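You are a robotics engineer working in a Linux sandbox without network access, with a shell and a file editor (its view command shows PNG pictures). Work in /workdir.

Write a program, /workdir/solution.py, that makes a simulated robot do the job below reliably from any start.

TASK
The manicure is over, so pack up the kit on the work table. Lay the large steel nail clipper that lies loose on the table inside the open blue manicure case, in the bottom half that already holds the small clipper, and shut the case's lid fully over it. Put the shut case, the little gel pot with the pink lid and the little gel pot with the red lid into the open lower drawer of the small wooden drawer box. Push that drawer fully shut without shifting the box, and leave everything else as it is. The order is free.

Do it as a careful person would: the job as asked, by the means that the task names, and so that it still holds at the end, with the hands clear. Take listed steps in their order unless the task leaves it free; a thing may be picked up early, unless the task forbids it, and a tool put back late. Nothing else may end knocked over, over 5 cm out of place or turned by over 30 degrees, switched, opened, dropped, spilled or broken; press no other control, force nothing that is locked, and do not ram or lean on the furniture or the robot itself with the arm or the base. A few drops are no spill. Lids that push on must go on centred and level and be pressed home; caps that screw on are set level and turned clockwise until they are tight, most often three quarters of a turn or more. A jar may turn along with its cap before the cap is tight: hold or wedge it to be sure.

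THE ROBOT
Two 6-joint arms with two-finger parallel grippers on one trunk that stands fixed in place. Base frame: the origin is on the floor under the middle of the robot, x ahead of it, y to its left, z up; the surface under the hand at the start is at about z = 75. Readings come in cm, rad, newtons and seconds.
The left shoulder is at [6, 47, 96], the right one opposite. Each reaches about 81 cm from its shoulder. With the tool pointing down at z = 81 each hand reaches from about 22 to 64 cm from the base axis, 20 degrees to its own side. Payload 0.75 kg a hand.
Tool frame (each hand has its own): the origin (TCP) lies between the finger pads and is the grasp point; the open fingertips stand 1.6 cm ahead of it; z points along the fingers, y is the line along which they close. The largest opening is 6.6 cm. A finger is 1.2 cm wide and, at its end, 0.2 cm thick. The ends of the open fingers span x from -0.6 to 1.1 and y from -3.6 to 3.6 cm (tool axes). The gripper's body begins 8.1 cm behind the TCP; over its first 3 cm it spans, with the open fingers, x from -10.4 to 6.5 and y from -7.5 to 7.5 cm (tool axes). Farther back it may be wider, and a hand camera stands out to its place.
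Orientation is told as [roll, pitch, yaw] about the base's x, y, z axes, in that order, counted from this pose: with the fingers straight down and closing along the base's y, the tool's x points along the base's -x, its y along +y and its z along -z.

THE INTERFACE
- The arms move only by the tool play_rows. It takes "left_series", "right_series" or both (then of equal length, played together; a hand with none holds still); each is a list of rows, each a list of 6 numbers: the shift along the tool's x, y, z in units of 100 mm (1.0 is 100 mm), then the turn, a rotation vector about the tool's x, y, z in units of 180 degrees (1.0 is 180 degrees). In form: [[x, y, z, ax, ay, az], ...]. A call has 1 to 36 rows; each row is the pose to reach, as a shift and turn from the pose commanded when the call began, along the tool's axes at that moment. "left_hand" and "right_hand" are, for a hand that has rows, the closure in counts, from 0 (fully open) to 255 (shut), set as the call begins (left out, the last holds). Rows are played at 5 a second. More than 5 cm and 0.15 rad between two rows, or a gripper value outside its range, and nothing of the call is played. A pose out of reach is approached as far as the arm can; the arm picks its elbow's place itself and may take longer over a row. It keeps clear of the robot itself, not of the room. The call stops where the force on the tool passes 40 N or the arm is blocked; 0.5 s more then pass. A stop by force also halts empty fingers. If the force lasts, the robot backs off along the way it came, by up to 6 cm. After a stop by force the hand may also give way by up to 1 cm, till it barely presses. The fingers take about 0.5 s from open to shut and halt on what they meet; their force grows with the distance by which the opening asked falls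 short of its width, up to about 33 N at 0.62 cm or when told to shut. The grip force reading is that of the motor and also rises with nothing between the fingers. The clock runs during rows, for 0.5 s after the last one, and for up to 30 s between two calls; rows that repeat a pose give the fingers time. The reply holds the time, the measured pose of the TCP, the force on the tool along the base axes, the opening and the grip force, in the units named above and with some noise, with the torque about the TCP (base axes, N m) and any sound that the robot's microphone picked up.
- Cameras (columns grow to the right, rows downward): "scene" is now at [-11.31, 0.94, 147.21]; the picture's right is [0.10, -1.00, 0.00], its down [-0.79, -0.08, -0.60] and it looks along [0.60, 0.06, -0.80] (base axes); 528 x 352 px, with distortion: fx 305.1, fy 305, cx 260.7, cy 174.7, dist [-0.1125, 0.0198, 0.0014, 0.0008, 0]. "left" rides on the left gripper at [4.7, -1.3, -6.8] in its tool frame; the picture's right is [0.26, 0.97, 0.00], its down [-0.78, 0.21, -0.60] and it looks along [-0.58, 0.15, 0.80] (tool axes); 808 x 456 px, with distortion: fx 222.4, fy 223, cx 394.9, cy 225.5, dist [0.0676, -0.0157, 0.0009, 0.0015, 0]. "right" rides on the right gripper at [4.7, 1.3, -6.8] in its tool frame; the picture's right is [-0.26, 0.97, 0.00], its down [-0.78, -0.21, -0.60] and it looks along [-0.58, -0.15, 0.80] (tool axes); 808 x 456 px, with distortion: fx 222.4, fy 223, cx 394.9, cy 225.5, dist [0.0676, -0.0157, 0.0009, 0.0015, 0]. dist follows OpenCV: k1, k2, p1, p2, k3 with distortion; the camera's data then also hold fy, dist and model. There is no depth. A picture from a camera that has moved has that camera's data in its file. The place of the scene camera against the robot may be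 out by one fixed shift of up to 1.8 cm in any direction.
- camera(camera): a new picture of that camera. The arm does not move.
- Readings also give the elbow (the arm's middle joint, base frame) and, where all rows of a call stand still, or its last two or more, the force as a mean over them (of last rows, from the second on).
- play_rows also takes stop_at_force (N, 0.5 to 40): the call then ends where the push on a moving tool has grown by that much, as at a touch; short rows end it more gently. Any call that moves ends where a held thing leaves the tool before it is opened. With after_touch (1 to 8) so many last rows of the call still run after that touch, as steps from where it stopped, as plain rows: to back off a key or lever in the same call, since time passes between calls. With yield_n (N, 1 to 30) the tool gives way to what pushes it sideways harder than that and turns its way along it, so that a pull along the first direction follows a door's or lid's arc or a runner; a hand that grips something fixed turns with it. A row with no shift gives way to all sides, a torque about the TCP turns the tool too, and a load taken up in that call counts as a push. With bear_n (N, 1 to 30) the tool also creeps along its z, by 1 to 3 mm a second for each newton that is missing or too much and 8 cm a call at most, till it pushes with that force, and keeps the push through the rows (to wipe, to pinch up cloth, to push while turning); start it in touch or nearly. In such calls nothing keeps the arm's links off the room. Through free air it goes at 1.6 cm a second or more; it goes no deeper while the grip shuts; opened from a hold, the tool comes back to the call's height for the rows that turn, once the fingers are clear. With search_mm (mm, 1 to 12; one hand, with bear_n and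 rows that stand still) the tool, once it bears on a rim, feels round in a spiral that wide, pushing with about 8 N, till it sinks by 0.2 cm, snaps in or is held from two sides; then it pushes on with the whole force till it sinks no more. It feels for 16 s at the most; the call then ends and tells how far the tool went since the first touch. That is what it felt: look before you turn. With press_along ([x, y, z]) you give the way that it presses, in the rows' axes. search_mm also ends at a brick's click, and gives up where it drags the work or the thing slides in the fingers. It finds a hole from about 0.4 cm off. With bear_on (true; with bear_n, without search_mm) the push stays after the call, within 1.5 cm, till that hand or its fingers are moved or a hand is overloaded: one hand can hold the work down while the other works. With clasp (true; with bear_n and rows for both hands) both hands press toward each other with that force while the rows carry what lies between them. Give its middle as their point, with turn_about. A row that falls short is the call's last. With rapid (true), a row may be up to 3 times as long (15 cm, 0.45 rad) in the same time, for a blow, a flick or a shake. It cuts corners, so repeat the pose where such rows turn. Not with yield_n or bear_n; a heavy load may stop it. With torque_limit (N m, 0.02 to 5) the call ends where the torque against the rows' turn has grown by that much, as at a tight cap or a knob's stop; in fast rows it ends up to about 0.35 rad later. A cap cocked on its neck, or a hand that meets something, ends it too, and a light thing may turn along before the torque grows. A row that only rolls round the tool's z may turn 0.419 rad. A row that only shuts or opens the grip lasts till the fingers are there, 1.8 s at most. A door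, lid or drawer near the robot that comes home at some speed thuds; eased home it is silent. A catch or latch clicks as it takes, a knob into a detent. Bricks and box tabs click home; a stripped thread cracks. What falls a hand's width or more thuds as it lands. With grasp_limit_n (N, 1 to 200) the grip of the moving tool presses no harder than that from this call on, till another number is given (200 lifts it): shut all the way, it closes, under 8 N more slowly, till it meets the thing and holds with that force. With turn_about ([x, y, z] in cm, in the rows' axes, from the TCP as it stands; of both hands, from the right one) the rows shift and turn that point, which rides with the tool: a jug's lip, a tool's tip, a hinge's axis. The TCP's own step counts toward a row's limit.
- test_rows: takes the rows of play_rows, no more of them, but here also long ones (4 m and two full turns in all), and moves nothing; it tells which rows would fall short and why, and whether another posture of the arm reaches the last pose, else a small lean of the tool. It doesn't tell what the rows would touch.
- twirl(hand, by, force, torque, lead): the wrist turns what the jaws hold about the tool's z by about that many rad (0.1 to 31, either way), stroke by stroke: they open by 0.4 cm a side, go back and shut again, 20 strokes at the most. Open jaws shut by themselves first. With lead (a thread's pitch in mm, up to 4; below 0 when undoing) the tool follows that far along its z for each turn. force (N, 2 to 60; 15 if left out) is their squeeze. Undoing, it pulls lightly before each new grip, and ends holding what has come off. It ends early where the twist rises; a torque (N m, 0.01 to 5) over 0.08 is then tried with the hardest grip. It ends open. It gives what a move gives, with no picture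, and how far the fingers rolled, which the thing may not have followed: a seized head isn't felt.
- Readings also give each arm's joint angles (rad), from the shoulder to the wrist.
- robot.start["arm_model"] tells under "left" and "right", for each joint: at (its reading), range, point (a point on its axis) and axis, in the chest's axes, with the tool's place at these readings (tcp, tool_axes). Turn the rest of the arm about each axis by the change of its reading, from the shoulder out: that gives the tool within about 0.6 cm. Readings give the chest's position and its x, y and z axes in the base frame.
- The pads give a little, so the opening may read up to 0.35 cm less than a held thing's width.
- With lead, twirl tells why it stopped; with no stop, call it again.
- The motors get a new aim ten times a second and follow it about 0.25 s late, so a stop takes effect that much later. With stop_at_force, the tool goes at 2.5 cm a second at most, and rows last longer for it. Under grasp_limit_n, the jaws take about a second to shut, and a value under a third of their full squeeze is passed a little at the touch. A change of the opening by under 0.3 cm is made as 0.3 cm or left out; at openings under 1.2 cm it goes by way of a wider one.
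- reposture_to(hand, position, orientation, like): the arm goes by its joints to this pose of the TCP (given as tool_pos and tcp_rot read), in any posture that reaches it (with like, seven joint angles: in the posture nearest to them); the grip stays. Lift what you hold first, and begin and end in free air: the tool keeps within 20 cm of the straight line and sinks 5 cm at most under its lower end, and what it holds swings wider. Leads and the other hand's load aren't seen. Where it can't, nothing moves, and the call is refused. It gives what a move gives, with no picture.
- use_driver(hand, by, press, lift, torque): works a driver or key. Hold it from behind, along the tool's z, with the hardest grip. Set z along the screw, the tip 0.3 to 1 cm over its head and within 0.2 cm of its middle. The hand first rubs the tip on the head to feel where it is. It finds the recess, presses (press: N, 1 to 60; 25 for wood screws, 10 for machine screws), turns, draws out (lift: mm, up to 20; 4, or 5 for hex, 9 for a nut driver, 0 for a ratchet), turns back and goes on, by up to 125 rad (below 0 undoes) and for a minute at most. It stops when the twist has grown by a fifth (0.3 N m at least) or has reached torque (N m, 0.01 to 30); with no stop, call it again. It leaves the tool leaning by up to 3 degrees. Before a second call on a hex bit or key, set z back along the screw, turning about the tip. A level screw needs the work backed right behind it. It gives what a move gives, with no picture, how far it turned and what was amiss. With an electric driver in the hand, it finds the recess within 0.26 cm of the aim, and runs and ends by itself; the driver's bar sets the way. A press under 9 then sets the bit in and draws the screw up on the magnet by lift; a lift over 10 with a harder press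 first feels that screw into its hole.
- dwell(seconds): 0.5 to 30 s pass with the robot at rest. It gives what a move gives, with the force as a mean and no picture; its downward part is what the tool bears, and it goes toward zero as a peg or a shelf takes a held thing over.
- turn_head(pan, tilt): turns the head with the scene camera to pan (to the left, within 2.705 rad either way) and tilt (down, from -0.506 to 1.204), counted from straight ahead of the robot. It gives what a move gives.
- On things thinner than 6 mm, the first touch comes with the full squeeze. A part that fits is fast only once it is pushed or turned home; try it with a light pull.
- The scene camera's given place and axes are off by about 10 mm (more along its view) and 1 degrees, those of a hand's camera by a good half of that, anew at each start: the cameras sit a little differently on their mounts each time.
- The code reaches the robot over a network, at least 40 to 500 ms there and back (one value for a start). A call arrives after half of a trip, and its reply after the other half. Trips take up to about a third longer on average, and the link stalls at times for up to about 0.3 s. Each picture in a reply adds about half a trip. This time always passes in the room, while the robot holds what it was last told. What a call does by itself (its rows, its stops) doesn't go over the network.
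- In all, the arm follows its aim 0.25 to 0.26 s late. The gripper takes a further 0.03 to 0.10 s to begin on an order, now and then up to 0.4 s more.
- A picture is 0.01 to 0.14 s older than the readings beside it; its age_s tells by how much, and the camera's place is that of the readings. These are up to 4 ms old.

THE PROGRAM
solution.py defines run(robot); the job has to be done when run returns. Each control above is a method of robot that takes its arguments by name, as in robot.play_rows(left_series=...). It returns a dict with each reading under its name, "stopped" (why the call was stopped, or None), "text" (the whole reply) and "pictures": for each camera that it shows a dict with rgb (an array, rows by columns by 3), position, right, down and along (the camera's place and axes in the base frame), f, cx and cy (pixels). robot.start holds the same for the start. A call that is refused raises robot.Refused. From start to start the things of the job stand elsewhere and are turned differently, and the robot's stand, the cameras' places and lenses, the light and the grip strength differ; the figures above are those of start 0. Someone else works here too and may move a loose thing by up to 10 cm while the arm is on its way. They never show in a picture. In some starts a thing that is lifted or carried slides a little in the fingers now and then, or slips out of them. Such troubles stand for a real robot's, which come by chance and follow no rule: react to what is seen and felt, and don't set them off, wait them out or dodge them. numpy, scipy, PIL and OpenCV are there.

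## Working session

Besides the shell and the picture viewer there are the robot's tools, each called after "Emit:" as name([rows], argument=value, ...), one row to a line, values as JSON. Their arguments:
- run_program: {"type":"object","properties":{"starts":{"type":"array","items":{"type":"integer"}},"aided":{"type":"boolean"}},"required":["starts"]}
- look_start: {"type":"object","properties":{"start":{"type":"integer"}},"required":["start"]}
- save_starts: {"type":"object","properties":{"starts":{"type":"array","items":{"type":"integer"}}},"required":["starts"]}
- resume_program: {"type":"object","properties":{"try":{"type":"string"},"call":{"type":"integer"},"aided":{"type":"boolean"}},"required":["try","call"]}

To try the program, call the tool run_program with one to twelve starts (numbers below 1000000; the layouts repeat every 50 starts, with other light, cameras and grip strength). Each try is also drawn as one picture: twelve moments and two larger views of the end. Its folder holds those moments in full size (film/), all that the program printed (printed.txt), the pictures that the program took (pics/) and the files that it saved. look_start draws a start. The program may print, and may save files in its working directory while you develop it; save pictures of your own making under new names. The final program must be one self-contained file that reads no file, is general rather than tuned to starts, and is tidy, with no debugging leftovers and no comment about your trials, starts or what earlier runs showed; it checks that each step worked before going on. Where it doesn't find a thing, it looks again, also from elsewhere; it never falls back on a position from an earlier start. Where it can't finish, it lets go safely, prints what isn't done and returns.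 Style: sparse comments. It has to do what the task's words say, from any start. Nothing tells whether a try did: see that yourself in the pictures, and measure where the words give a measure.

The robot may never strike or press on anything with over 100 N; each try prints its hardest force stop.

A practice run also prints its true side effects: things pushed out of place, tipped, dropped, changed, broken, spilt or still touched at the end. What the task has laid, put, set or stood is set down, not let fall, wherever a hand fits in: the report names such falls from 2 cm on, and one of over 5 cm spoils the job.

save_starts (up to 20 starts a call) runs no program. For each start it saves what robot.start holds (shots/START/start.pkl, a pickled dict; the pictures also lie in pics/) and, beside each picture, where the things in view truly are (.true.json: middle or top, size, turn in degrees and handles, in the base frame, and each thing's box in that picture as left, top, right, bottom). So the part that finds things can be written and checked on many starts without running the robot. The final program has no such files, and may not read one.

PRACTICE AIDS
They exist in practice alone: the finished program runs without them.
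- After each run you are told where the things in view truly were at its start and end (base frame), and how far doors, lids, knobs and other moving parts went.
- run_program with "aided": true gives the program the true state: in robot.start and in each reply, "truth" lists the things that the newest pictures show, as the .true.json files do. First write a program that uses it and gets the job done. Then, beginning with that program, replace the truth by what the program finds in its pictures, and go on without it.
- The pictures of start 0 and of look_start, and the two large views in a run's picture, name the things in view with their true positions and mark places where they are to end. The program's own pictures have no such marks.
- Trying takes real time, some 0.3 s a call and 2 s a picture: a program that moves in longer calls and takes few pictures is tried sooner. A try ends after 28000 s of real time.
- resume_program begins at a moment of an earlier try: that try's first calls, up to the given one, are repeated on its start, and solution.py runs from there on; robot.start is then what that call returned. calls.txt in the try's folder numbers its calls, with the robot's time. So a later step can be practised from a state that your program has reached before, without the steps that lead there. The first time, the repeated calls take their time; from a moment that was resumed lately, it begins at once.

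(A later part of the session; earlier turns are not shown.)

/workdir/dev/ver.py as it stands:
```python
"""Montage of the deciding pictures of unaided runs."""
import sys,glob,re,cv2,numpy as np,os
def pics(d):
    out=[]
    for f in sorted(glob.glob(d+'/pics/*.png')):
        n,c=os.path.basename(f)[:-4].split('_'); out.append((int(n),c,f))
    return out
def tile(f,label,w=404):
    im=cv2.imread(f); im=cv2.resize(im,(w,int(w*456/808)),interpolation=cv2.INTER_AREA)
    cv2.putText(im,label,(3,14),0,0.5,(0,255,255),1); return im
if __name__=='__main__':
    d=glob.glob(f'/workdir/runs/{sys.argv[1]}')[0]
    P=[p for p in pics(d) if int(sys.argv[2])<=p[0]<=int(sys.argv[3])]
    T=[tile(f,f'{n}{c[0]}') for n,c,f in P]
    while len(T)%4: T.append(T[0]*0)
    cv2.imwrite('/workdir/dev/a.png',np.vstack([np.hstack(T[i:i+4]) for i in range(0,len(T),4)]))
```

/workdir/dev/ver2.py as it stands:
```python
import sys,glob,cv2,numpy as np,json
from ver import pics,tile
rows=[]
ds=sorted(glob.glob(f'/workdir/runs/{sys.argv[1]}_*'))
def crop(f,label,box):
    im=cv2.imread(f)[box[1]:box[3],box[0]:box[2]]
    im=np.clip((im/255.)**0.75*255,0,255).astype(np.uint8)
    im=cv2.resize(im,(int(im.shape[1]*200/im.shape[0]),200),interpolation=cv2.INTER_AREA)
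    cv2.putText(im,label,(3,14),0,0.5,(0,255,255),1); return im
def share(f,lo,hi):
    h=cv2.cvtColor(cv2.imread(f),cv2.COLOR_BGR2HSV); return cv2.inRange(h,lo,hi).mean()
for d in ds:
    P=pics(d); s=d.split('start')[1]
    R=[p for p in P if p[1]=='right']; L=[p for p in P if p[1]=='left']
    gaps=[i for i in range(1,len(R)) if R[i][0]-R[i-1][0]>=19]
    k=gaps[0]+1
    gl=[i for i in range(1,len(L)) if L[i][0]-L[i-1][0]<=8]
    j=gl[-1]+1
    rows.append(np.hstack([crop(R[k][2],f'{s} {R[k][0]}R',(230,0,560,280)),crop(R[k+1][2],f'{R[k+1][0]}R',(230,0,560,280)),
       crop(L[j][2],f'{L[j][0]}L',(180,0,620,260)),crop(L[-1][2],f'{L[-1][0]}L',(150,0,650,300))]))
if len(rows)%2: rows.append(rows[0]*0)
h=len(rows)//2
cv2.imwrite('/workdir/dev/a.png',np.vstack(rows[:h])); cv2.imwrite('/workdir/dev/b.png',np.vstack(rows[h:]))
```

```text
truly, at the start (base frame, cm): large nail clipper middle [34.7, -39.7, 75.1], turned 95.0 degrees; manicure case middle [46.3, -25.6, 75.7], turned 7.0 degrees; blue manicure case lid middle [45.8, -21.5, 79.1], turned to 92.3 degrees (shut 0.0, open 180.0); inside of the drawer box lower drawer top [44.8, 10.0, 76.6], turned -90.0 degrees; pink gel pot middle [37.0, 32.0, 76.0], turned -90.0 degrees; red gel pot middle [27.0, 30.0, 76.0], turned -90.0 degrees; drawer box lower drawer middle [44.5, 10.0, 77.8], slid to 14.0 (shut 0.0, open 14.5); blue set small clipper elastic middle [44.7, -24.5, 75.7], slid to 0.24 (shut 0.0, open 0.6); blue set small nail clipper lever middle [45.1, -24.4, 75.8], turned to -0.0 degrees (shut 0.0, open 174.0); blue set small nail clipper jaw middle [45.0, -24.4, 75.7], turned to -0.0 degrees (shut 0.0, open 2.0); blue set spare elastic middle [44.8, -25.8, 75.5], slid to -0.0 (shut 0.0, open 0.6);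 blue set large clipper elastic middle [45.0, -27.2, 75.6], slid to -0.0 (shut 0.0, open 0.6); drawer box upper drawer middle [58.5, 10.0, 84.4], slid to 0.0 (shut 0.0, open 14.5); blue case clasp button middle [46.7, -28.8, 76.2], slid to -0.0 (shut 0.0, open 0.2); red gel pot lid middle [27.0, 30.0, 76.9], turned -90.0 degrees; pink gel pot lid middle [37.0, 32.0, 76.9], turned -90.0 degrees
truly, at the end (base frame, cm): drawer box lower drawer middle [58.5, 10.0, 77.8], slid to 0.0 (shut 0.0, open 14.5); gold ring middle [46.0, 35.7, 75.2], turned -90.0 degrees; gel brush middle [47.3, -50.0, 75.4], turned -86.0 degrees; silver ring middle [47.1, 33.1, 75.2], turned -90.0 degrees; lid middle [54.5, 32.5, 79.8], turned -70.0 degrees; soak bowl middle [52.5, 46.5, 78.4], turned -90.0 degrees; dial middle [56.0, -50.0, 79.8], turned to 0.0 degrees (shut 0.0, open 355.0); body butter jar middle [54.5, 32.5, 77.5], turned -70.0 degrees; blue gel pot lid middle [56.5, -39.9, 76.9], turned -76.0 degrees; kitchen timer middle [56.0, -50.0, 76.7], turned -90.0 degrees; blue gel pot middle [56.5, -39.9, 76.0], turned -76.0 degrees; practice nail on a white stand middle [40.0, -68.0, 76.6], turned -90.0 degrees; night light switch middle [33.6, -75.0, 81.4], turned to -10.0 degrees (shut -10.0, open 10.0); night light middle [33.2, -75.0, 77.3], turned -90.0 degrees; brush pot middle [59.5, -58.5, 79.9], turned -90.0 degrees; trinket dish middle [51.0, -66.5, 76.2], turned -90.0 degrees
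truly, parts that move: blue manicure case lid turns from 0 (shut) to 180 (open) degrees: 92.3 at the start, -0 to 93.5 on the way, 1 at the end; drawer box lower drawer slides from 0 (shut) to 145 (open) mm: 140 at the start, -0 to 140 on the way, 0 at the end; blue set small clipper elastic slides from 0 (shut) to 6 (open) mm: 2.4 at the start, 2.4 to 2.4 on the way, 2.4 at the end; blue set small nail clipper lever turns from 0 (shut) to 174 (open) degrees: -0 at the start, -0 to -0 on the way, -0 at the end; blue set small nail clipper jaw turns from 0 (shut) to 2 (open) degrees: -0 at the start, -0 to -0 on the way, -0 at the end; blue set spare elastic slides from 0 (shut) to 6 (open) mm: -0 at the start, -0 to -0 on the way, -0 at the end; blue set large clipper elastic slides from 0 (shut) to 6 (open) mm: -0 at the start, -0 to 2.1 on the way, 2 at the end; drawer box upper drawer slides from 0 (shut) to 145 (open) mm: 0 at the start, 0 to 0 on the way, 0 at the end

start 1006: the program ran to its end; ended at 310 s after 167 calls; force stops 0; side effects: none; picture: runs/031_start1006/film.png
truly, at the start (base frame, cm): large nail clipper middle [25.7, -26.6, 75.1], turned -35.0 degrees; manicure case middle [41.7, -10.2, 75.7], turned -73.0 degrees; blue manicure case lid middle [45.7, -9.0, 79.1], turned to 92.3 degrees (shut 0.0, open 180.0); inside of the drawer box lower drawer top [44.8, 20.0, 76.6], turned -90.0 degrees; pink gel pot middle [37.0, 42.0, 76.0], turned -90.0 degrees; red gel pot middle [27.0, 40.0, 76.0], turned -90.0 degrees; drawer box lower drawer middle [44.5, 20.0, 77.8], slid to 14.0 (shut 0.0, open 14.5); blue set ear pick elastic middle [45.5, -8.9, 79.9], slid to -0.0 (shut 0.0, open 0.6); drawer box upper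 drawer middle [58.5, 20.0, 84.4], slid to 0.0 (shut 0.0, open 14.5); blue set tweezers elastic middle [45.4, -8.9, 78.8], slid to -0.0 (shut 0.0, open 0.6); blue case clasp button middle [38.6, -11.1, 76.2], slid to -0.0 (shut 0.0, open 0.2); blue set file elastic middle [45.3, -8.9, 77.5], slid to -0.0 (shut 0.0, open 0.6); blue set large clipper elastic middle [40.0, -9.2, 75.6], slid to -0.0 (shut 0.0, open 0.6); blue set spare elastic middle [41.3, -8.8, 75.5], slid to -0.0 (shut 0.0, open 0.6); blue set small nail clipper lever middle [42.7, -8.9, 75.8], turned to -0.0 degrees (shut 0.0, open 174.0); blue set small clipper elastic middle [42.5, -8.4, 75.7], slid to 0.24 (shut 0.0, open 0.6)
truly, at the end (base frame, cm): drawer box lower drawer middle [58.5, 20.0, 77.8], slid to 0.03 (shut 0.0, open 14.5); night light switch middle [33.6, -65.0, 81.4], turned to -10.0 degrees (shut -10.0, open 10.0); gel brush middle [47.3, -40.1, 75.4], turned -86.0 degrees; practice nail on a white stand middle [40.0, -58.0, 76.6], turned -90.0 degrees; gold ring middle [46.0, 45.7, 75.2], turned -90.0 degrees; silver ring middle [47.1, 43.1, 75.2], turned -90.0 degrees; night light middle [33.2, -65.0, 77.3], turned -90.0 degrees; lid middle [54.5, 42.5, 79.8], turned -70.0 degrees; dial middle [56.0, -40.0, 79.8], turned to 0.0 degrees (shut 0.0, open 355.0); practice nail on a black stand middle [40.0, -63.0, 76.6], turned -90.0 degrees; body butter jar middle [54.5, 42.5, 77.5], turned -70.0 degrees; kitchen timer middle [56.0, -40.0, 76.7], turned -90.0 degrees; trinket dish middle [51.0, -56.5, 76.2], turned -90.0 degrees; lid middle [51.0, -70.0, 96.0], turned -90.0 degrees; practice nail on a green stand middle [40.0, -68.0, 76.6], turned -90.0 degrees; brush pot middle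 [59.5, -48.5, 79.9], turned -90.0 degrees
truly, parts that move: blue manicure case lid turns from 0 (shut) to 180 (open) degrees: 92.3 at the start, 0.2 to 93.1 on the way, 1 at the end; drawer box lower drawer slides from 0 (shut) to 145 (open) mm: 140 at the start, 0.3 to 140 on the way, 0.3 at the end; blue set ear pick elastic slides from 0 (shut) to 6 (open) mm: -0 at the start, -0 to -0 on the way, -0 at the end; drawer box upper drawer slides from 0 (shut) to 145 (open) mm: 0 at the start, 0 to 0 on the way, 0 at the end; blue set tweezers elastic slides from 0 (shut) to 6 (open) mm: -0 at the start, -0 to -0 on the way, -0 at the end; blue case clasp button slides from 0 (shut) to 2 (open) mm: -0 at the start, -0 to -0 on the way, -0 at the end; blue set file elastic slides from 0 (shut) to 6 (open) mm: -0 at the start, -0 to -0 on the way, -0 at the end; blue set large clipper elastic slides from 0 (shut) to 6 (open) mm: -0 at the start, -0 to 2 on the way, 2 at the end

start 1007: the program ran to its end; ended at 284 s after 172 calls; force stops 0; side effects: none; picture: runs/031_start1007/film.png
truly, at the start (base frame, cm): large nail clipper middle [35.5, -34.3, 75.1], turned -13.0 degrees; manicure case middle [39.1, -25.0, 75.7], turned 34.0 degrees; blue manicure case lid middle [36.7, -21.5, 79.1], turned to 92.3 degrees (shut 0.0, open 180.0); inside of the drawer box lower drawer top [49.8, 15.0, 76.6], turned -90.0 degrees; pink gel pot middle [42.0, 37.0, 76.0], turned -90.0 degrees; red gel pot middle [32.0, 35.0, 76.0], turned -90.0 degrees; drawer box lower drawer middle [49.5, 15.0, 77.8], slid to 14.0 (shut 0.0, open 14.5); blue set small nail clipper lever middle [37.5, -24.5, 75.8], turned to -0.0 degrees (shut 0.0, open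 174.0); blue set small clipper elastic middle [37.1, -24.7, 75.7], slid to 0.24 (shut 0.0, open 0.6); blue set spare elastic middle [37.9, -25.8, 75.5], slid to -0.0 (shut 0.0, open 0.6); blue set large clipper elastic middle [38.6, -27.0, 75.6], slid to -0.0 (shut 0.0, open 0.6); red gel pot lid middle [32.0, 35.0, 76.9], turned -90.0 degrees; blue set large nail clipper lever middle [36.1, -34.5, 75.4], turned to -0.0 degrees (shut 0.0, open 174.0); blue set large nail clipper jaw middle [36.0, -34.4, 75.3], turned to -0.0 degrees (shut 0.0, open 2.0); pink gel pot lid middle [42.0, 37.0, 76.9], turned -90.0 degrees; drawer box upper drawer middle [63.5, 15.0, 84.4], slid to 0.0 (shut 0.0, open 14.5)
truly, at the end (base frame, cm): drawer box lower drawer middle [63.5, 15.0, 77.8], slid to 0.0 (shut 0.0, open 14.5); gold ring middle [51.0, 40.7, 75.2], turned -90.0 degrees; gel brush middle [52.3, -45.1, 75.4], turned -86.0 degrees; silver ring middle [52.1, 38.1, 75.2], turned -90.0 degrees; practice nail on a white stand middle [45.0, -63.0, 76.6], turned -90.0 degrees; lid middle [59.5, 37.5, 79.8], turned -70.0 degrees; night light middle [38.2, -70.0, 77.3], turned -90.0 degrees; dial middle [61.0, -45.0, 79.8], turned to 0.0 degrees (shut 0.0, open 355.0); body butter jar middle [59.5, 37.5, 77.5], turned -70.0 degrees; soak bowl middle [57.5, 51.5, 78.4], turned -90.0 degrees; practice nail on a black stand middle [45.0, -68.0, 76.6], turned -90.0 degrees; kitchen timer middle [61.0, -45.0, 76.7], turned -90.0 degrees; blue gel pot lid middle [61.5, -34.9, 76.9], turned -76.0 degrees; trinket dish middle [56.0, -61.5, 76.2], turned -90.0 degrees; blue gel pot middle [61.5, -34.9, 76.0], turned -76.0 degrees; practice nail on a green stand middle [45.0, -73.0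, 76.6], turned -90.0 degrees
truly, parts that move: blue manicure case lid turns from 0 (shut) to 180 (open) degrees: 92.3 at the start, 0.3 to 94.3 on the way, 1 at the end; drawer box lower drawer slides from 0 (shut) to 145 (open) mm: 140 at the start, -0 to 140 on the way, 0 at the end; blue set small nail clipper lever turns from 0 (shut) to 174 (open) degrees: -0 at the start, -0 to -0 on the way, -0 at the end; blue set small clipper elastic slides from 0 (shut) to 6 (open) mm: 2.4 at the start, 2.4 to 2.4 on the way, 2.4 at the end; blue set spare elastic slides from 0 (shut) to 6 (open) mm: -0 at the start, -0 to -0 on the way, -0 at the end; blue set large clipper elastic slides from 0 (shut) to 6 (open) mm: -0 at the start, -0 to 2.1 on the way, 2 at the end; blue set large nail clipper lever turns from 0 (shut) to 174 (open) degrees: -0 at the start, -0 to -0 on the way, -0 at the end; blue set large nail clipper jaw turns from 0 (shut) to 2 (open) degrees: -0 at the start, -0 to -0 on the way, -0 at the end

start 1009: the program ran to its end; ended at 253 s after 165 calls; force stops 0; side effects: none; picture: runs/031_start1009/film.png
truly, at the start (base frame, cm): large nail clipper middle [28.6, -27.9, 75.1], turned -142.0 degrees; manicure case middle [40.8, -23.7, 75.7], turned -2.0 degrees; blue manicure case lid middle [40.9, -19.6, 79.1], turned to 92.3 degrees (shut 0.0, open 180.0); inside of the drawer box lower drawer top [39.8, 15.0, 76.6], turned -90.0 degrees; pink gel pot middle [32.0, 37.0, 76.0], turned -90.0 degrees; red gel pot middle [22.0, 35.0, 76.0], turned -90.0 degrees; drawer box lower drawer middle [39.5, 15.0, 77.8], slid to 14.0 (shut 0.0, open 14.5); drawer box upper drawer middle [53.5, 15.0, 84.4], slid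 to 0.0 (shut 0.0, open 14.5); blue set small nail clipper lever middle [39.8, -22.4, 75.8], turned to -0.0 degrees (shut 0.0, open 174.0); blue set small clipper elastic middle [39.4, -22.4, 75.7], slid to 0.24 (shut 0.0, open 0.6); blue set small nail clipper jaw middle [39.7, -22.4, 75.7], turned to -0.0 degrees (shut 0.0, open 2.0); small nail clipper middle [39.2, -22.4, 75.5], turned -2.0 degrees; blue set spare elastic middle [39.4, -23.7, 75.5], slid to -0.0 (shut 0.0, open 0.6); blue set large clipper elastic middle [39.3, -25.1, 75.6], slid to -0.0 (shut 0.0, open 0.6); blue case clasp button middle [40.7, -26.9, 76.2], slid to -0.0 (shut 0.0, open 0.2); small drawer box middle [56.0, 15.0, 82.1], turned -90.0 degrees
truly, at the end (base frame, cm): drawer box lower drawer middle [53.5, 15.0, 77.8], slid to 0.0 (shut 0.0, open 14.5); gold ring middle [41.0, 40.7, 75.2], turned -90.0 degrees; gel brush middle [42.3, -45.0, 75.4], turned -86.0 degrees; silver ring middle [42.1, 38.1, 75.2], turned -90.0 degrees; lid middle [49.5, 37.5, 79.8], turned -70.0 degrees; dial middle [51.0, -45.0, 79.8], turned to 0.0 degrees (shut 0.0, open 355.0); body butter jar middle [49.5, 37.5, 77.5], turned -70.0 degrees; kitchen timer middle [51.0, -45.0, 76.7], turned -90.0 degrees; soak bowl middle [47.5, 51.5, 78.4], turned -90.0 degrees; blue gel pot lid middle [51.5, -34.9, 76.9], turned -76.0 degrees; practice nail on a white stand middle [35.0, -63.0, 76.6], turned -90.0 degrees; blue gel pot middle [51.5, -34.9, 76.0], turned -76.0 degrees; night light switch middle [28.6, -70.0, 81.4], turned to -10.0 degrees (shut -10.0, open 10.0); brush pot middle [54.5, -53.5, 79.9], turned -90.0 degrees; trinket dish middle [46.0, -61.5, 76.2], turned -90.0 degrees; kettle switch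 middle [58.8, -41.7, 78.8], turned to 0.0 degrees (shut 0.0, open 14.0)
truly, parts that move: blue manicure case lid turns from 0 (shut) to 180 (open) degrees: 92.3 at the start, -0 to 96.4 on the way, 1 at the end; drawer box lower drawer slides from 0 (shut) to 145 (open) mm: 140 at the start, -0 to 140 on the way, 0 at the end; drawer box upper drawer slides from 0 (shut) to 145 (open) mm: 0 at the start, 0 to 0 on the way, 0 at the end; blue set small nail clipper lever turns from 0 (shut) to 174 (open) degrees: -0 at the start, -0 to -0 on the way, -0 at the end; blue set small clipper elastic slides from 0 (shut) to 6 (open) mm: 2.4 at the start, 2.4 to 2.4 on the way, 2.4 at the end; blue set small nail clipper jaw turns from 0 (shut) to 2 (open) degrees: -0 at the start, -0 to -0 on the way, -0 at the end; blue set spare elastic slides from 0 (shut) to 6 (open) mm: -0 at the start, -0 to -0 on the way, -0 at the end; blue set large clipper elastic slides from 0 (shut) to 6 (open) mm: -0 at the start, -0 to 2.1 on the way, 1.4 at the end

start 1010: the program ran to its end; ended at 351 s after 188 calls; force stops 0; side effects: none; picture: runs/031_start1010/film.png
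truly, at the start (base frame, cm): large nail clipper middle [34.2, -26.0, 75.1], turned -20.0 degrees; manicure case middle [47.7, -21.1, 75.7], turned -79.0 degrees; blue manicure case lid middle [51.8, -20.3, 79.1], turned to 92.3 degrees (shut 0.0, open 180.0); inside of the drawer box lower drawer top [44.8, 10.0, 76.6], turned -90.0 degrees; pink gel pot middle [37.0, 32.0, 76.0], turned -90.0 degrees; red gel pot middle [27.0, 30.0, 76.0], turned -90.0 degrees; drawer box lower drawer middle [44.5, 10.0, 77.8], slid to 14.0 (shut 0.0, open 14.5); pink gel pot lid middle [37.0, 32.0, 76.9], turned -90.0 degrees; drawer box upper drawer middle [58.5, 10.0, 84.4], slid to 0.0 (shut 0.0, open 14.5); red gel pot lid middle [27.0, 30.0, 76.9], turned -90.0 degrees; lid middle [54.5, 32.5, 79.8], turned -70.0 degrees; silver ring middle [47.1, 33.1, 75.2], turned -90.0 degrees; blue case clasp button middle [44.6, -21.7, 76.2], slid to -0.0 (shut 0.0, open 0.2); blue set tweezers elastic middle [51.6, -20.2, 78.8], slid to -0.0 (shut 0.0, open 0.6); blue set large nail clipper lever middle [34.8, -26.2, 75.4], turned to -0.0 degrees (shut 0.0, open 174.0); blue set large nail clipper jaw middle [34.7, -26.2, 75.3], turned to -0.0 degrees (shut 0.0, open 2.0)
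truly, at the end (base frame, cm): drawer box lower drawer middle [58.5, 10.0, 77.8], slid to 0.0 (shut 0.0, open 14.5); gold ring middle [46.0, 35.7, 75.2], turned -90.0 degrees; silver ring middle [47.1, 33.1, 75.2], turned -90.0 degrees; gel brush middle [47.3, -50.1, 75.4], turned -86.0 degrees; lid middle [54.5, 32.5, 79.8], turned -70.0 degrees; soak bowl middle [52.5, 46.5, 78.4], turned -90.0 degrees; dial middle [56.0, -50.0, 79.8], turned to 0.0 degrees (shut 0.0, open 355.0); body butter jar middle [54.5, 32.5, 77.5], turned -70.0 degrees; blue gel pot lid middle [56.5, -39.9, 76.9], turned -76.0 degrees; kitchen timer middle [56.0, -50.0, 76.7], turned -90.0 degrees; blue gel pot middle [56.5, -39.9, 76.0], turned -76.0 degrees; practice nail on a white stand middle [40.0, -68.0, 76.6], turned -90.0 degrees; night light switch middle [33.5, -75.0, 81.4], turned to -10.0 degrees (shut -10.0, open 10.0); brush pot middle [59.5, -58.5, 79.9], turned -90.0 degrees; night light middle [33.2, -75.0, 77.3], turned -90.0 degrees; kettle switch middle [63.8, -46.8, 78.8], turned to 0.0 degrees (shut 0.0, open 14.0)
truly, parts that move: blue manicure case lid turns from 0 (shut) to 180 (open) degrees: 92.3 at the start, -0 to 92.3 on the way, 1 at the end; drawer box lower drawer slides from 0 (shut) to 145 (open) mm: 140 at the start, -0 to 140 on the way, 0 at the end; drawer box upper drawer slides from 0 (shut) to 145 (open) mm: 0 at the start, 0 to 0 on the way, 0 at the end; blue case clasp button slides from 0 (shut) to 2 (open) mm: -0 at the start, -0 to -0 on the way, -0 at the end; blue set tweezers elastic slides from 0 (shut) to 6 (open) mm: -0 at the start, -0 to -0 on the way, -0 at the end; blue set large nail clipper lever turns from 0 (shut) to 174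 (open) degrees: -0 at the start, -0 to -0 on the way, -0 at the end; blue set large nail clipper jaw turns from 0 (shut) to 2 (open) degrees: -0 at the start, -0 to -0 on the way, -0 at the end; blue set large clipper elastic slides from 0 (shut) to 6 (open) mm: -0 at the start, -0 to 2.1 on the way, 2 at the end

start 1011: the program ran to its end; ended at 369 s after 217 calls; force stops 0; side effects: none; picture: runs/031_start1011/film.png
truly, at the start (base frame, cm): large nail clipper middle [40.0, -24.6, 75.1], turned 121.0 degrees; manicure case middle [25.2, -19.8, 75.7], turned -147.0 degrees; blue manicure case lid middle [27.5, -23.3, 79.1], turned to 92.3 degrees (shut 0.0, open 180.0); inside of the drawer box lower drawer top [44.8, 15.0, 76.6], turned -90.0 degrees; pink gel pot middle [37.0, 37.0, 76.0], turned -90.0 degrees; red gel pot middle [27.0, 35.0, 76.0], turned -90.0 degrees; drawer box lower drawer middle [44.5, 15.0, 77.8], slid to 14.0 (shut 0.0, open 14.5); blue set pusher elastic middle [27.6, -23.2, 81.0], slid to -0.0 (shut 0.0, open 0.6); blue set ear pick elastic middle [27.6, -23.0, 79.9], slid to -0.0 (shut 0.0, open 0.6); blue set tweezers elastic middle [27.5, -23.0, 78.8], slid to -0.0 (shut 0.0, open 0.6); blue set file elastic middle [27.4, -22.8, 77.5], slid to -0.0 (shut 0.0, open 0.6); blue set large clipper elastic middle [25.7, -17.8, 75.6], slid to -0.0 (shut 0.0, open 0.6); blue case clasp button middle [23.5, -17.1, 76.2], slid to -0.0 (shut 0.0, open 0.2); blue set spare elastic middle [26.4, -19.0, 75.5], slid to -0.0 (shut 0.0, open 0.6); blue set small clipper elastic middle [27.1, -20.1, 75.7], slid to 0.24 (shut 0.0, open 0.6); blue set small nail clipper lever middle [26.8, -20.3, 75.8], turned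 to -0.0 degrees (shut 0.0, open 174.0)
truly, at the end (base frame, cm): drawer box lower drawer middle [58.5, 15.0, 77.8], slid to 0.0 (shut 0.0, open 14.5); gold ring middle [46.0, 40.7, 75.2], turned -90.0 degrees; gel brush middle [47.3, -45.0, 75.4], turned -86.0 degrees; silver ring middle [47.1, 38.1, 75.2], turned -90.0 degrees; lid middle [54.5, 37.5, 79.8], turned -70.0 degrees; dial middle [56.0, -45.0, 79.8], turned to 0.0 degrees (shut 0.0, open 355.0); practice nail on a white stand middle [40.0, -63.0, 76.6], turned -90.0 degrees; night light switch middle [33.6, -70.0, 81.4], turned to -10.0 degrees (shut -10.0, open 10.0); body butter jar middle [54.5, 37.5, 77.5], turned -70.0 degrees; kitchen timer middle [56.0, -45.0, 76.7], turned -90.0 degrees; soak bowl middle [52.5, 51.5, 78.4], turned -90.0 degrees; blue gel pot lid middle [56.5, -34.9, 76.9], turned -76.0 degrees; night light middle [33.2, -70.0, 77.3], turned -90.0 degrees; blue gel pot middle [56.5, -34.9, 76.0], turned -76.0 degrees; practice nail on a black stand middle [40.0, -68.0, 76.6], turned -90.0 degrees; trinket dish middle [51.0, -61.5, 76.2], turned -90.0 degrees
truly, parts that move: blue manicure case lid turns from 0 (shut) to 180 (open) degrees: 92.3 at the start, 0.4 to 95 on the way, 1 at the end; drawer box lower drawer slides from 0 (shut) to 145 (open) mm: 140 at the start, 0 to 140 on the way, 0 at the end; blue set pusher elastic slides from 0 (shut) to 6 (open) mm: -0 at the start, -0 to -0 on the way, -0 at the end; blue set ear pick elastic slides from 0 (shut) to 6 (open) mm: -0 at the start, -0 to -0 on the way, -0 at the end; blue set tweezers elastic slides from 0 (shut) to 6 (open) mm: -0 at the start, -0 to -0 on the way, -0 at the end; blue set file elastic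 slides from 0 (shut) to 6 (open) mm: -0 at the start, -0 to -0 on the way, -0 at the end; blue set large clipper elastic slides from 0 (shut) to 6 (open) mm: -0 at the start, -0 to 2 on the way, 2 at the end; blue case clasp button slides from 0 (shut) to 2 (open) mm: -0 at the start, -0 to -0 on the way, -0 at the end
Trying again: the clipper is not where it was.
Trying again: the right arm was stopped: stopped in row 8 (right hand): the held thing left the tool; the commanded pose is now the measured one.

start 1013: the program ran to its end; ended at 374 s after 171 calls; force stops 0; side effects: none; picture: runs/031_start1013/film.png
truly, at the start (base frame, cm): large nail clipper middle [44.1, -25.9, 75.1], turned -23.0 degrees; manicure case middle [35.4, -26.0, 75.7], turned -101.0 degrees; blue manicure case lid middle [39.5, -26.8, 79.1], turned to 92.3 degrees (shut 0.0, open 180.0); inside of the drawer box lower drawer top [39.8, 10.0, 76.6], turned -90.0 degrees; pink gel pot middle [32.0, 32.0, 76.0], turned -90.0 degrees; red gel pot middle [22.0, 30.0, 76.0], turned -90.0 degrees; drawer box lower drawer middle [39.5, 10.0, 77.8], slid to 14.0 (shut 0.0, open 14.5); blue set pusher elastic middle [39.5, -26.6, 81.0], slid to -0.0 (shut 0.0, open 0.6); blue set ear pick elastic middle [39.4, -26.6, 79.9], slid to -0.0 (shut 0.0, open 0.6); blue set tweezers elastic middle [39.3, -26.6, 78.8], slid to -0.0 (shut 0.0, open 0.6); blue set file elastic middle [39.2, -26.5, 77.5], slid to -0.0 (shut 0.0, open 0.6); blue set small nail clipper lever middle [36.9, -25.3, 75.8], turned to -0.0 degrees (shut 0.0, open 174.0); blue set small clipper elastic middle [37.0, -24.8, 75.7], slid to 0.24 (shut 0.0, open 0.6); blue set small nail clipper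 jaw middle [36.9, -25.2, 75.7], turned to -0.0 degrees (shut 0.0, open 2.0); blue set large nail clipper lever middle [44.7, -26.1, 75.4], turned to -0.0 degrees (shut 0.0, open 174.0); blue set large nail clipper jaw middle [44.6, -26.1, 75.3], turned to -0.0 degrees (shut 0.0, open 2.0)
truly, at the end (base frame, cm): drawer box lower drawer middle [53.4, 10.0, 77.8], slid to 0.04 (shut 0.0, open 14.5); gold ring middle [41.0, 35.7, 75.2], turned -90.0 degrees; silver ring middle [42.1, 33.1, 75.2], turned -90.0 degrees; gel brush middle [42.3, -50.0, 75.4], turned -86.0 degrees; lid middle [49.5, 32.5, 79.8], turned -70.0 degrees; soak bowl middle [47.5, 46.5, 78.4], turned -90.0 degrees; dial middle [51.0, -50.0, 79.8], turned to 0.0 degrees (shut 0.0, open 355.0); body butter jar middle [49.5, 32.5, 77.5], turned -70.0 degrees; blue gel pot lid middle [51.5, -39.9, 76.9], turned -76.0 degrees; kitchen timer middle [51.0, -50.0, 76.7], turned -90.0 degrees; blue gel pot middle [51.5, -39.9, 76.0], turned -76.0 degrees; practice nail on a white stand middle [35.0, -68.0, 76.6], turned -90.0 degrees; kettle switch middle [58.8, -46.7, 78.8], turned to 0.0 degrees (shut 0.0, open 14.0); brush pot middle [54.5, -58.5, 79.9], turned -90.0 degrees; bath thermometer middle [56.5, 39.5, 75.6], turned -90.0 degrees; trinket dish middle [46.0, -66.5, 76.2], turned -90.0 degrees
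truly, parts that move: blue manicure case lid turns from 0 (shut) to 180 (open) degrees: 92.3 at the start, -0 to 96.1 on the way, 1 at the end; drawer box lower drawer slides from 0 (shut) to 145 (open) mm: 140 at the start, 0.4 to 140 on the way, 0.4 at the end; blue set pusher elastic slides from 0 (shut) to 6 (open) mm: -0 at the start, -0 to -0 on the way, -0 at the end; blue set ear pick elastic slides from 0 (shut) to 6 (open) mm: -0 at the start, -0 to -0 on the way, -0 at the end; blue set tweezers elastic slides from 0 (shut) to 6 (open) mm: -0 at the start, -0 to -0 on the way, -0 at the end; blue set file elastic slides from 0 (shut) to 6 (open) mm: -0 at the start, -0 to -0 on the way, -0 at the end; blue set small nail clipper lever turns from 0 (shut) to 174 (open) degrees: -0 at the start, -0 to -0 on the way, -0 at the end; blue set small clipper elastic slides from 0 (shut) to 6 (open) mm: 2.4 at the start, 2.4 to 2.4 on the way, 2.4 at the end

start 1014: the program ran to its end; ended at 287 s after 167 calls; force stops 0; side effects: none; picture: runs/031_start1014/film.png
truly, at the start (base frame, cm): large nail clipper middle [36.2, -31.6, 75.1], turned 174.0 degrees; manicure case middle [37.0, -12.9, 75.7], turned 31.0 degrees; blue manicure case lid middle [34.9, -9.3, 79.1], turned to 92.3 degrees (shut 0.0, open 180.0); inside of the drawer box lower drawer top [44.8, 15.0, 76.6], turned -90.0 degrees; pink gel pot middle [37.0, 37.0, 76.0], turned -90.0 degrees; red gel pot middle [27.0, 35.0, 76.0], turned -90.0 degrees; drawer box lower drawer middle [44.5, 15.0, 77.8], slid to 14.0 (shut 0.0, open 14.5); blue set large clipper elastic middle [36.5, -14.8, 75.6], slid to -0.0 (shut 0.0, open 0.6); blue case clasp button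 middle [38.6, -15.6, 76.2], slid to -0.0 (shut 0.0, open 0.2); blue set large nail clipper lever middle [35.6, -31.5, 75.4], turned to -0.0 degrees (shut 0.0, open 174.0); blue set large nail clipper jaw middle [35.7, -31.6, 75.3], turned to -0.0 degrees (shut 0.0, open 2.0); drawer box upper drawer middle [58.5, 15.0, 84.4], slid to 0.0 (shut 0.0, open 14.5); red gel pot lid middle [27.0, 35.0, 76.9], turned -90.0 degrees; pink gel pot lid middle [37.0, 37.0, 76.9], turned -90.0 degrees; ear pick middle [59.5, -10.0, 75.1], turned -106.0 degrees; small drawer box middle [61.0, 15.0, 82.1], turned -90.0 degrees
truly, at the end (base frame, cm): drawer box lower drawer middle [58.5, 15.0, 77.8], slid to 0.0 (shut 0.0, open 14.5); gold ring middle [46.0, 40.7, 75.2], turned -90.0 degrees; gel brush middle [47.3, -45.1, 75.4], turned -86.0 degrees; silver ring middle [47.1, 38.1, 75.2], turned -90.0 degrees; lid middle [54.5, 37.5, 79.8], turned -70.0 degrees; dial middle [56.0, -45.0, 79.8], turned to 0.0 degrees (shut 0.0, open 355.0); practice nail on a white stand middle [40.0, -63.0, 76.6], turned -90.0 degrees; night light switch middle [33.6, -70.0, 81.4], turned to -10.0 degrees (shut -10.0, open 10.0); body butter jar middle [54.5, 37.5, 77.5], turned -70.0 degrees; kitchen timer middle [56.0, -45.0, 76.7], turned -90.0 degrees; soak bowl middle [52.5, 51.5, 78.4], turned -90.0 degrees; blue gel pot lid middle [56.5, -34.9, 76.9], turned -76.0 degrees; night light middle [33.2, -70.0, 77.3], turned -90.0 degrees; blue gel pot middle [56.5, -34.9, 76.0], turned -76.0 degrees; practice nail on a black stand middle [40.0, -68.0, 76.6], turned -90.0 degrees; trinket dish middle [51.0, -61.5, 76.2], turned -90.0 degrees
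truly, parts that move: blue manicure case lid turns from 0 (shut) to 180 (open) degrees: 92.3 at the start, -0 to 94.2 on the way, 1 at the end; drawer box lower drawer slides from 0 (shut) to 145 (open) mm: 140 at the start, -0 to 140 on the way, 0 at the end; blue set large clipper elastic slides from 0 (shut) to 6 (open) mm: -0 at the start, -0 to 2.1 on the way, 1.3 at the end; blue case clasp button slides from 0 (shut) to 2 (open) mm: -0 at the start, -0 to -0 on the way, -0 at the end; blue set large nail clipper lever turns from 0 (shut) to 174 (open) degrees: -0 at the start, -0 to -0 on the way, -0 at the end; blue set large nail clipper jaw turns from 0 (shut) to 2 (open) degrees: -0 at the start, -0 to -0 on the way, -0 at the end; drawer box upper drawer slides from 0 (shut) to 145 (open) mm: 0 at the start, 0 to 0 on the way, 0 at the end; dial turns from 0 (shut) to 355 (open) degrees: 0 at the start, 0 to 0 on the way, 0 at the end

start 1016: the program ran to its end; ended at 281 s after 169 calls; force stops 0; side effects: none; picture: runs/031_start1016/film.png
truly, at the start (base frame, cm): large nail clipper middle [39.7, -43.5, 75.1], turned -73.0 degrees; manicure case middle [39.6, -22.3, 75.7], turned 34.0 degrees; blue manicure case lid middle [37.2, -18.8, 79.1], turned to 92.3 degrees (shut 0.0, open 180.0); inside of the drawer box lower drawer top [49.8, 15.0, 76.6], turned -90.0 degrees; pink gel pot middle [42.0, 37.0, 76.0], turned -90.0 degrees; red gel pot middle [32.0, 35.0, 76.0], turned -90.0 degrees; drawer box lower drawer middle [49.5, 15.0, 77.8], slid to 14.0 (shut 0.0, open 14.5); blue set small nail clipper lever middle [38.0, -21.8, 75.8], turned to -0.0 degrees (shut 0.0, open 174.0); blue set small clipper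 elastic middle [37.6, -22.0, 75.7], slid to 0.24 (shut 0.0, open 0.6); blue set small nail clipper jaw middle [37.9, -21.8, 75.7], turned to -0.0 degrees (shut 0.0, open 2.0); small nail clipper middle [37.5, -22.1, 75.5], turned 34.0 degrees; blue case clasp button middle [41.3, -24.9, 76.2], slid to -0.0 (shut 0.0, open 0.2); blue set spare elastic middle [38.4, -23.1, 75.5], slid to -0.0 (shut 0.0, open 0.6); blue set large clipper elastic middle [39.1, -24.3, 75.6], slid to -0.0 (shut 0.0, open 0.6); red gel pot lid middle [32.0, 35.0, 76.9], turned -90.0 degrees; drawer box upper drawer middle [63.5, 15.0, 84.4], slid to 0.0 (shut 0.0, open 14.5)
truly, at the end (base frame, cm): drawer box lower drawer middle [63.5, 15.0, 77.8], slid to 0.03 (shut 0.0, open 14.5); gold ring middle [51.0, 40.7, 75.2], turned -90.0 degrees; gel brush middle [52.3, -45.1, 75.4], turned -86.0 degrees; silver ring middle [52.1, 38.1, 75.2], turned -90.0 degrees; night light switch middle [38.6, -70.0, 81.4], turned to -10.0 degrees (shut -10.0, open 10.0); practice nail on a white stand middle [45.0, -63.0, 76.6], turned -90.0 degrees; night light middle [38.2, -70.0, 77.3], turned -90.0 degrees; lid middle [59.5, 37.5, 79.8], turned -70.0 degrees; dial middle [61.0, -45.0, 79.8], turned to 0.0 degrees (shut 0.0, open 355.0); body butter jar middle [59.5, 37.5, 77.5], turned -70.0 degrees; soak bowl middle [57.5, 51.5, 78.4], turned -90.0 degrees; practice nail on a black stand middle [45.0, -68.0, 76.6], turned -90.0 degrees; kitchen timer middle [61.0, -45.0, 76.7], turned -90.0 degrees; blue gel pot lid middle [61.5, -34.9, 76.9], turned -76.0 degrees; blue gel pot middle [61.5, -34.9, 76.0], turned -76.0 degrees; trinket dish middle [56.0, -61.5, 76.2], turned -90.0 degrees
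truly, parts that move: blue manicure case lid turns from 0 (shut) to 180 (open) degrees: 92.3 at the start, 0.7 to 95.7 on the way, 1 at the end; drawer box lower drawer slides from 0 (shut) to 145 (open) mm: 140 at the start, 0.3 to 140 on the way, 0.3 at the end; blue set small nail clipper lever turns from 0 (shut) to 174 (open) degrees: -0 at the start, -0 to -0 on the way, -0 at the end; blue set small clipper elastic slides from 0 (shut) to 6 (open) mm: 2.4 at the start, 2.4 to 2.4 on the way, 2.4 at the end; blue set small nail clipper jaw turns from 0 (shut) to 2 (open) degrees: -0 at the start, -0 to -0 on the way, -0 at the end; blue case clasp button slides from 0 (shut) to 2 (open) mm: -0 at the start, -0 to -0 on the way, -0 at the end; blue set spare elastic slides from 0 (shut) to 6 (open) mm: -0 at the start, -0 to -0 on the way, -0 at the end; blue set large clipper elastic slides from 0 (shut) to 6 (open) mm: -0 at the start, -0 to 2.1 on the way, 2 at the end
```

```bash
cd /workdir/dev; python3 ver2.py 031; cd ..; for d in runs/031_start10{01,02,11}; do echo $d $(ls $d/pics | grep png | sed 's/.png//; s/_left/L/; s/_right/R/; s/_scene/S/' | tr '\n' ' '); done
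```

```text
runs/031_start1001 000L 000R 000S 003L 006R 007S 008S 010L 014R 017S 019R 022R 033R 035R 038R 062R 079R 091R 093R 095R 098R 104R 119L 122L 124L 126L 136L 138L 141L 143L 149L 161L 164L 166L 168L 175L 188L 190L 192L 199L 210L 223L 235L
runs/031_start1002 000L 000R 000S 003L 006R 007S 008S 010L 014R 017S 019R 022R 043R 059R 070R 072R 075R 077R 089R 091R 094R 100R 115L 119L 121L 123L 129L 142L 144L 146L 148L 155L 169L 171L 174L 180L 193L 206L 216L
runs/031_start1011 000L 000R 000S 003L 005R 006S 007S 009L 012S 014R 017R 019R 022S 024R 027R 033R 036R 039R 060R 063R 066R 068R 080R 082R 085R 106R 120R 129R 131R 134R 136R 142R 157L 159L 161L 164L 169L 182L 184L 186L 188L 195L 208L 210L 212L 219L 231L 241L 251L
```

View /workdir/dev/a.png

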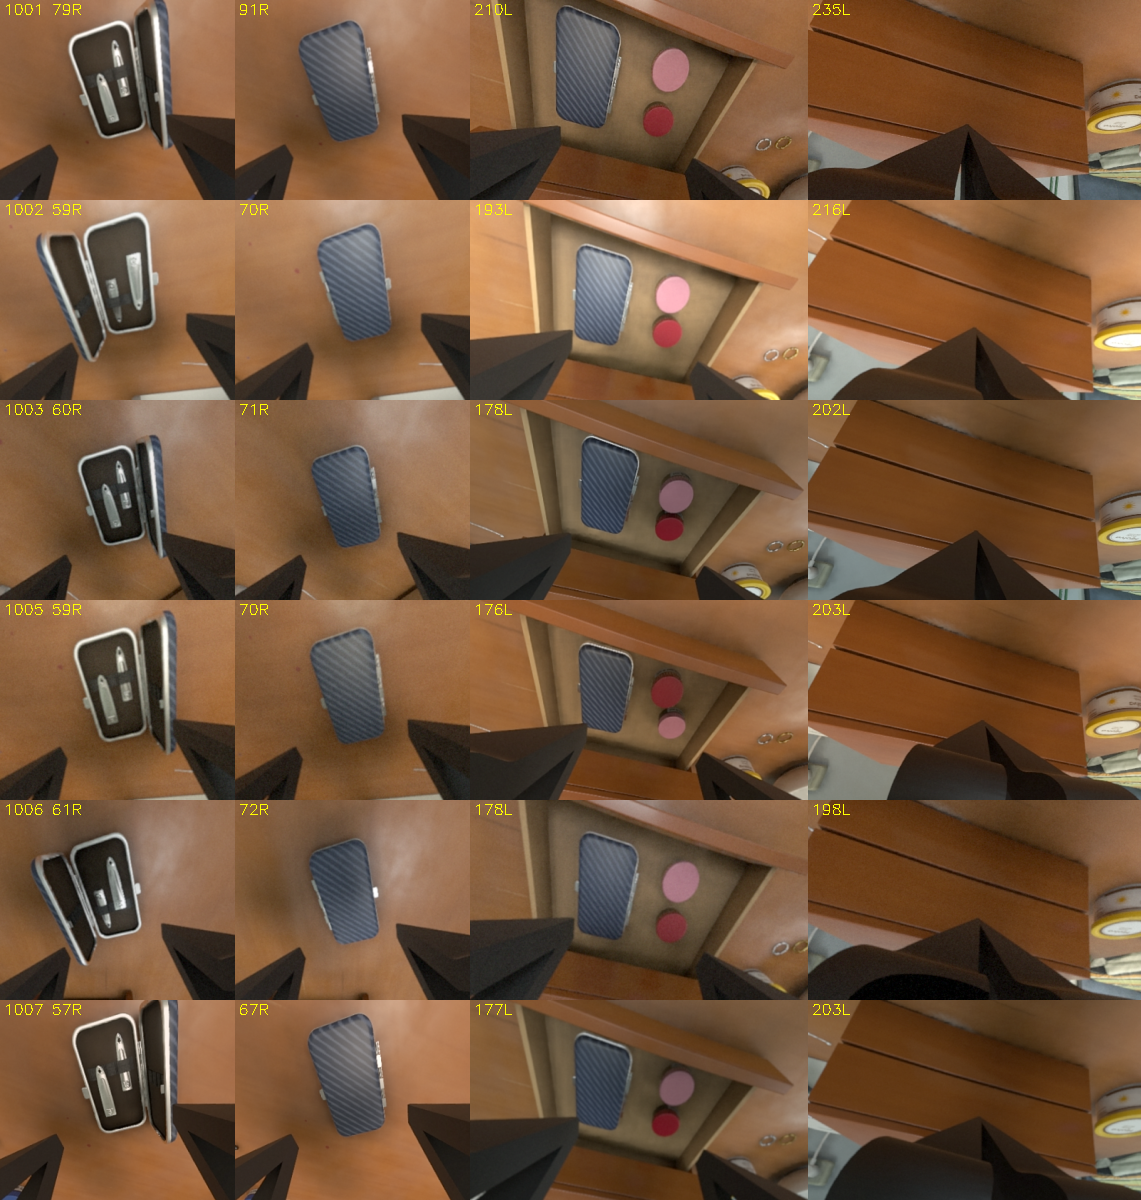

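View /workdir/dev/b.png

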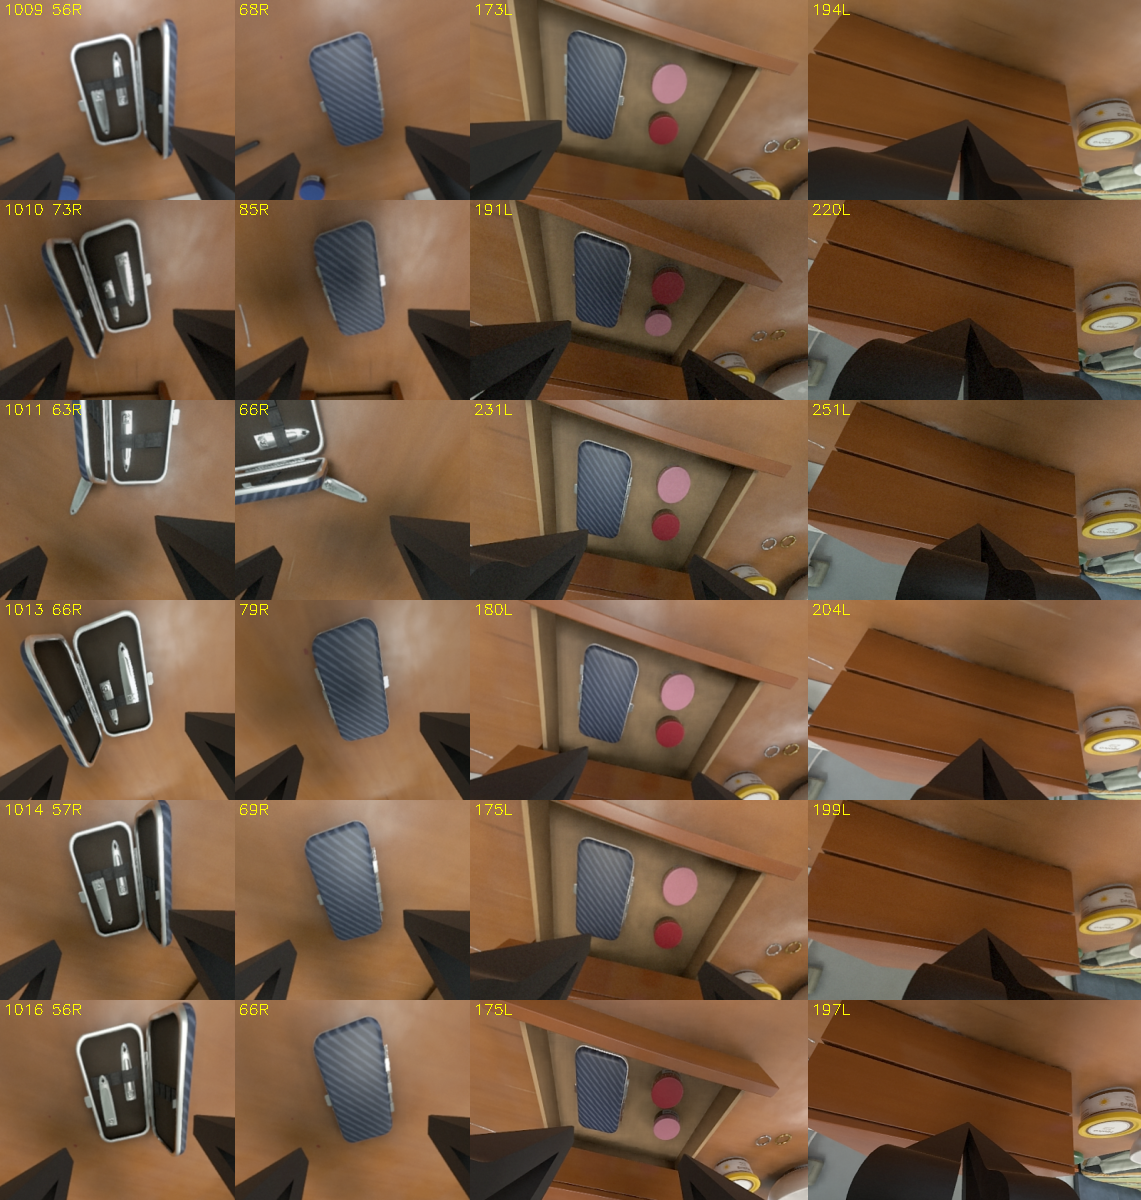

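```bash
cd /workdir; python3 dev/ver.py 031_start1011 12 142; cp dev/a.png dev/b.png; python3 dev/ver.py 031_start1002 70 100
```

```text
(no output)
```

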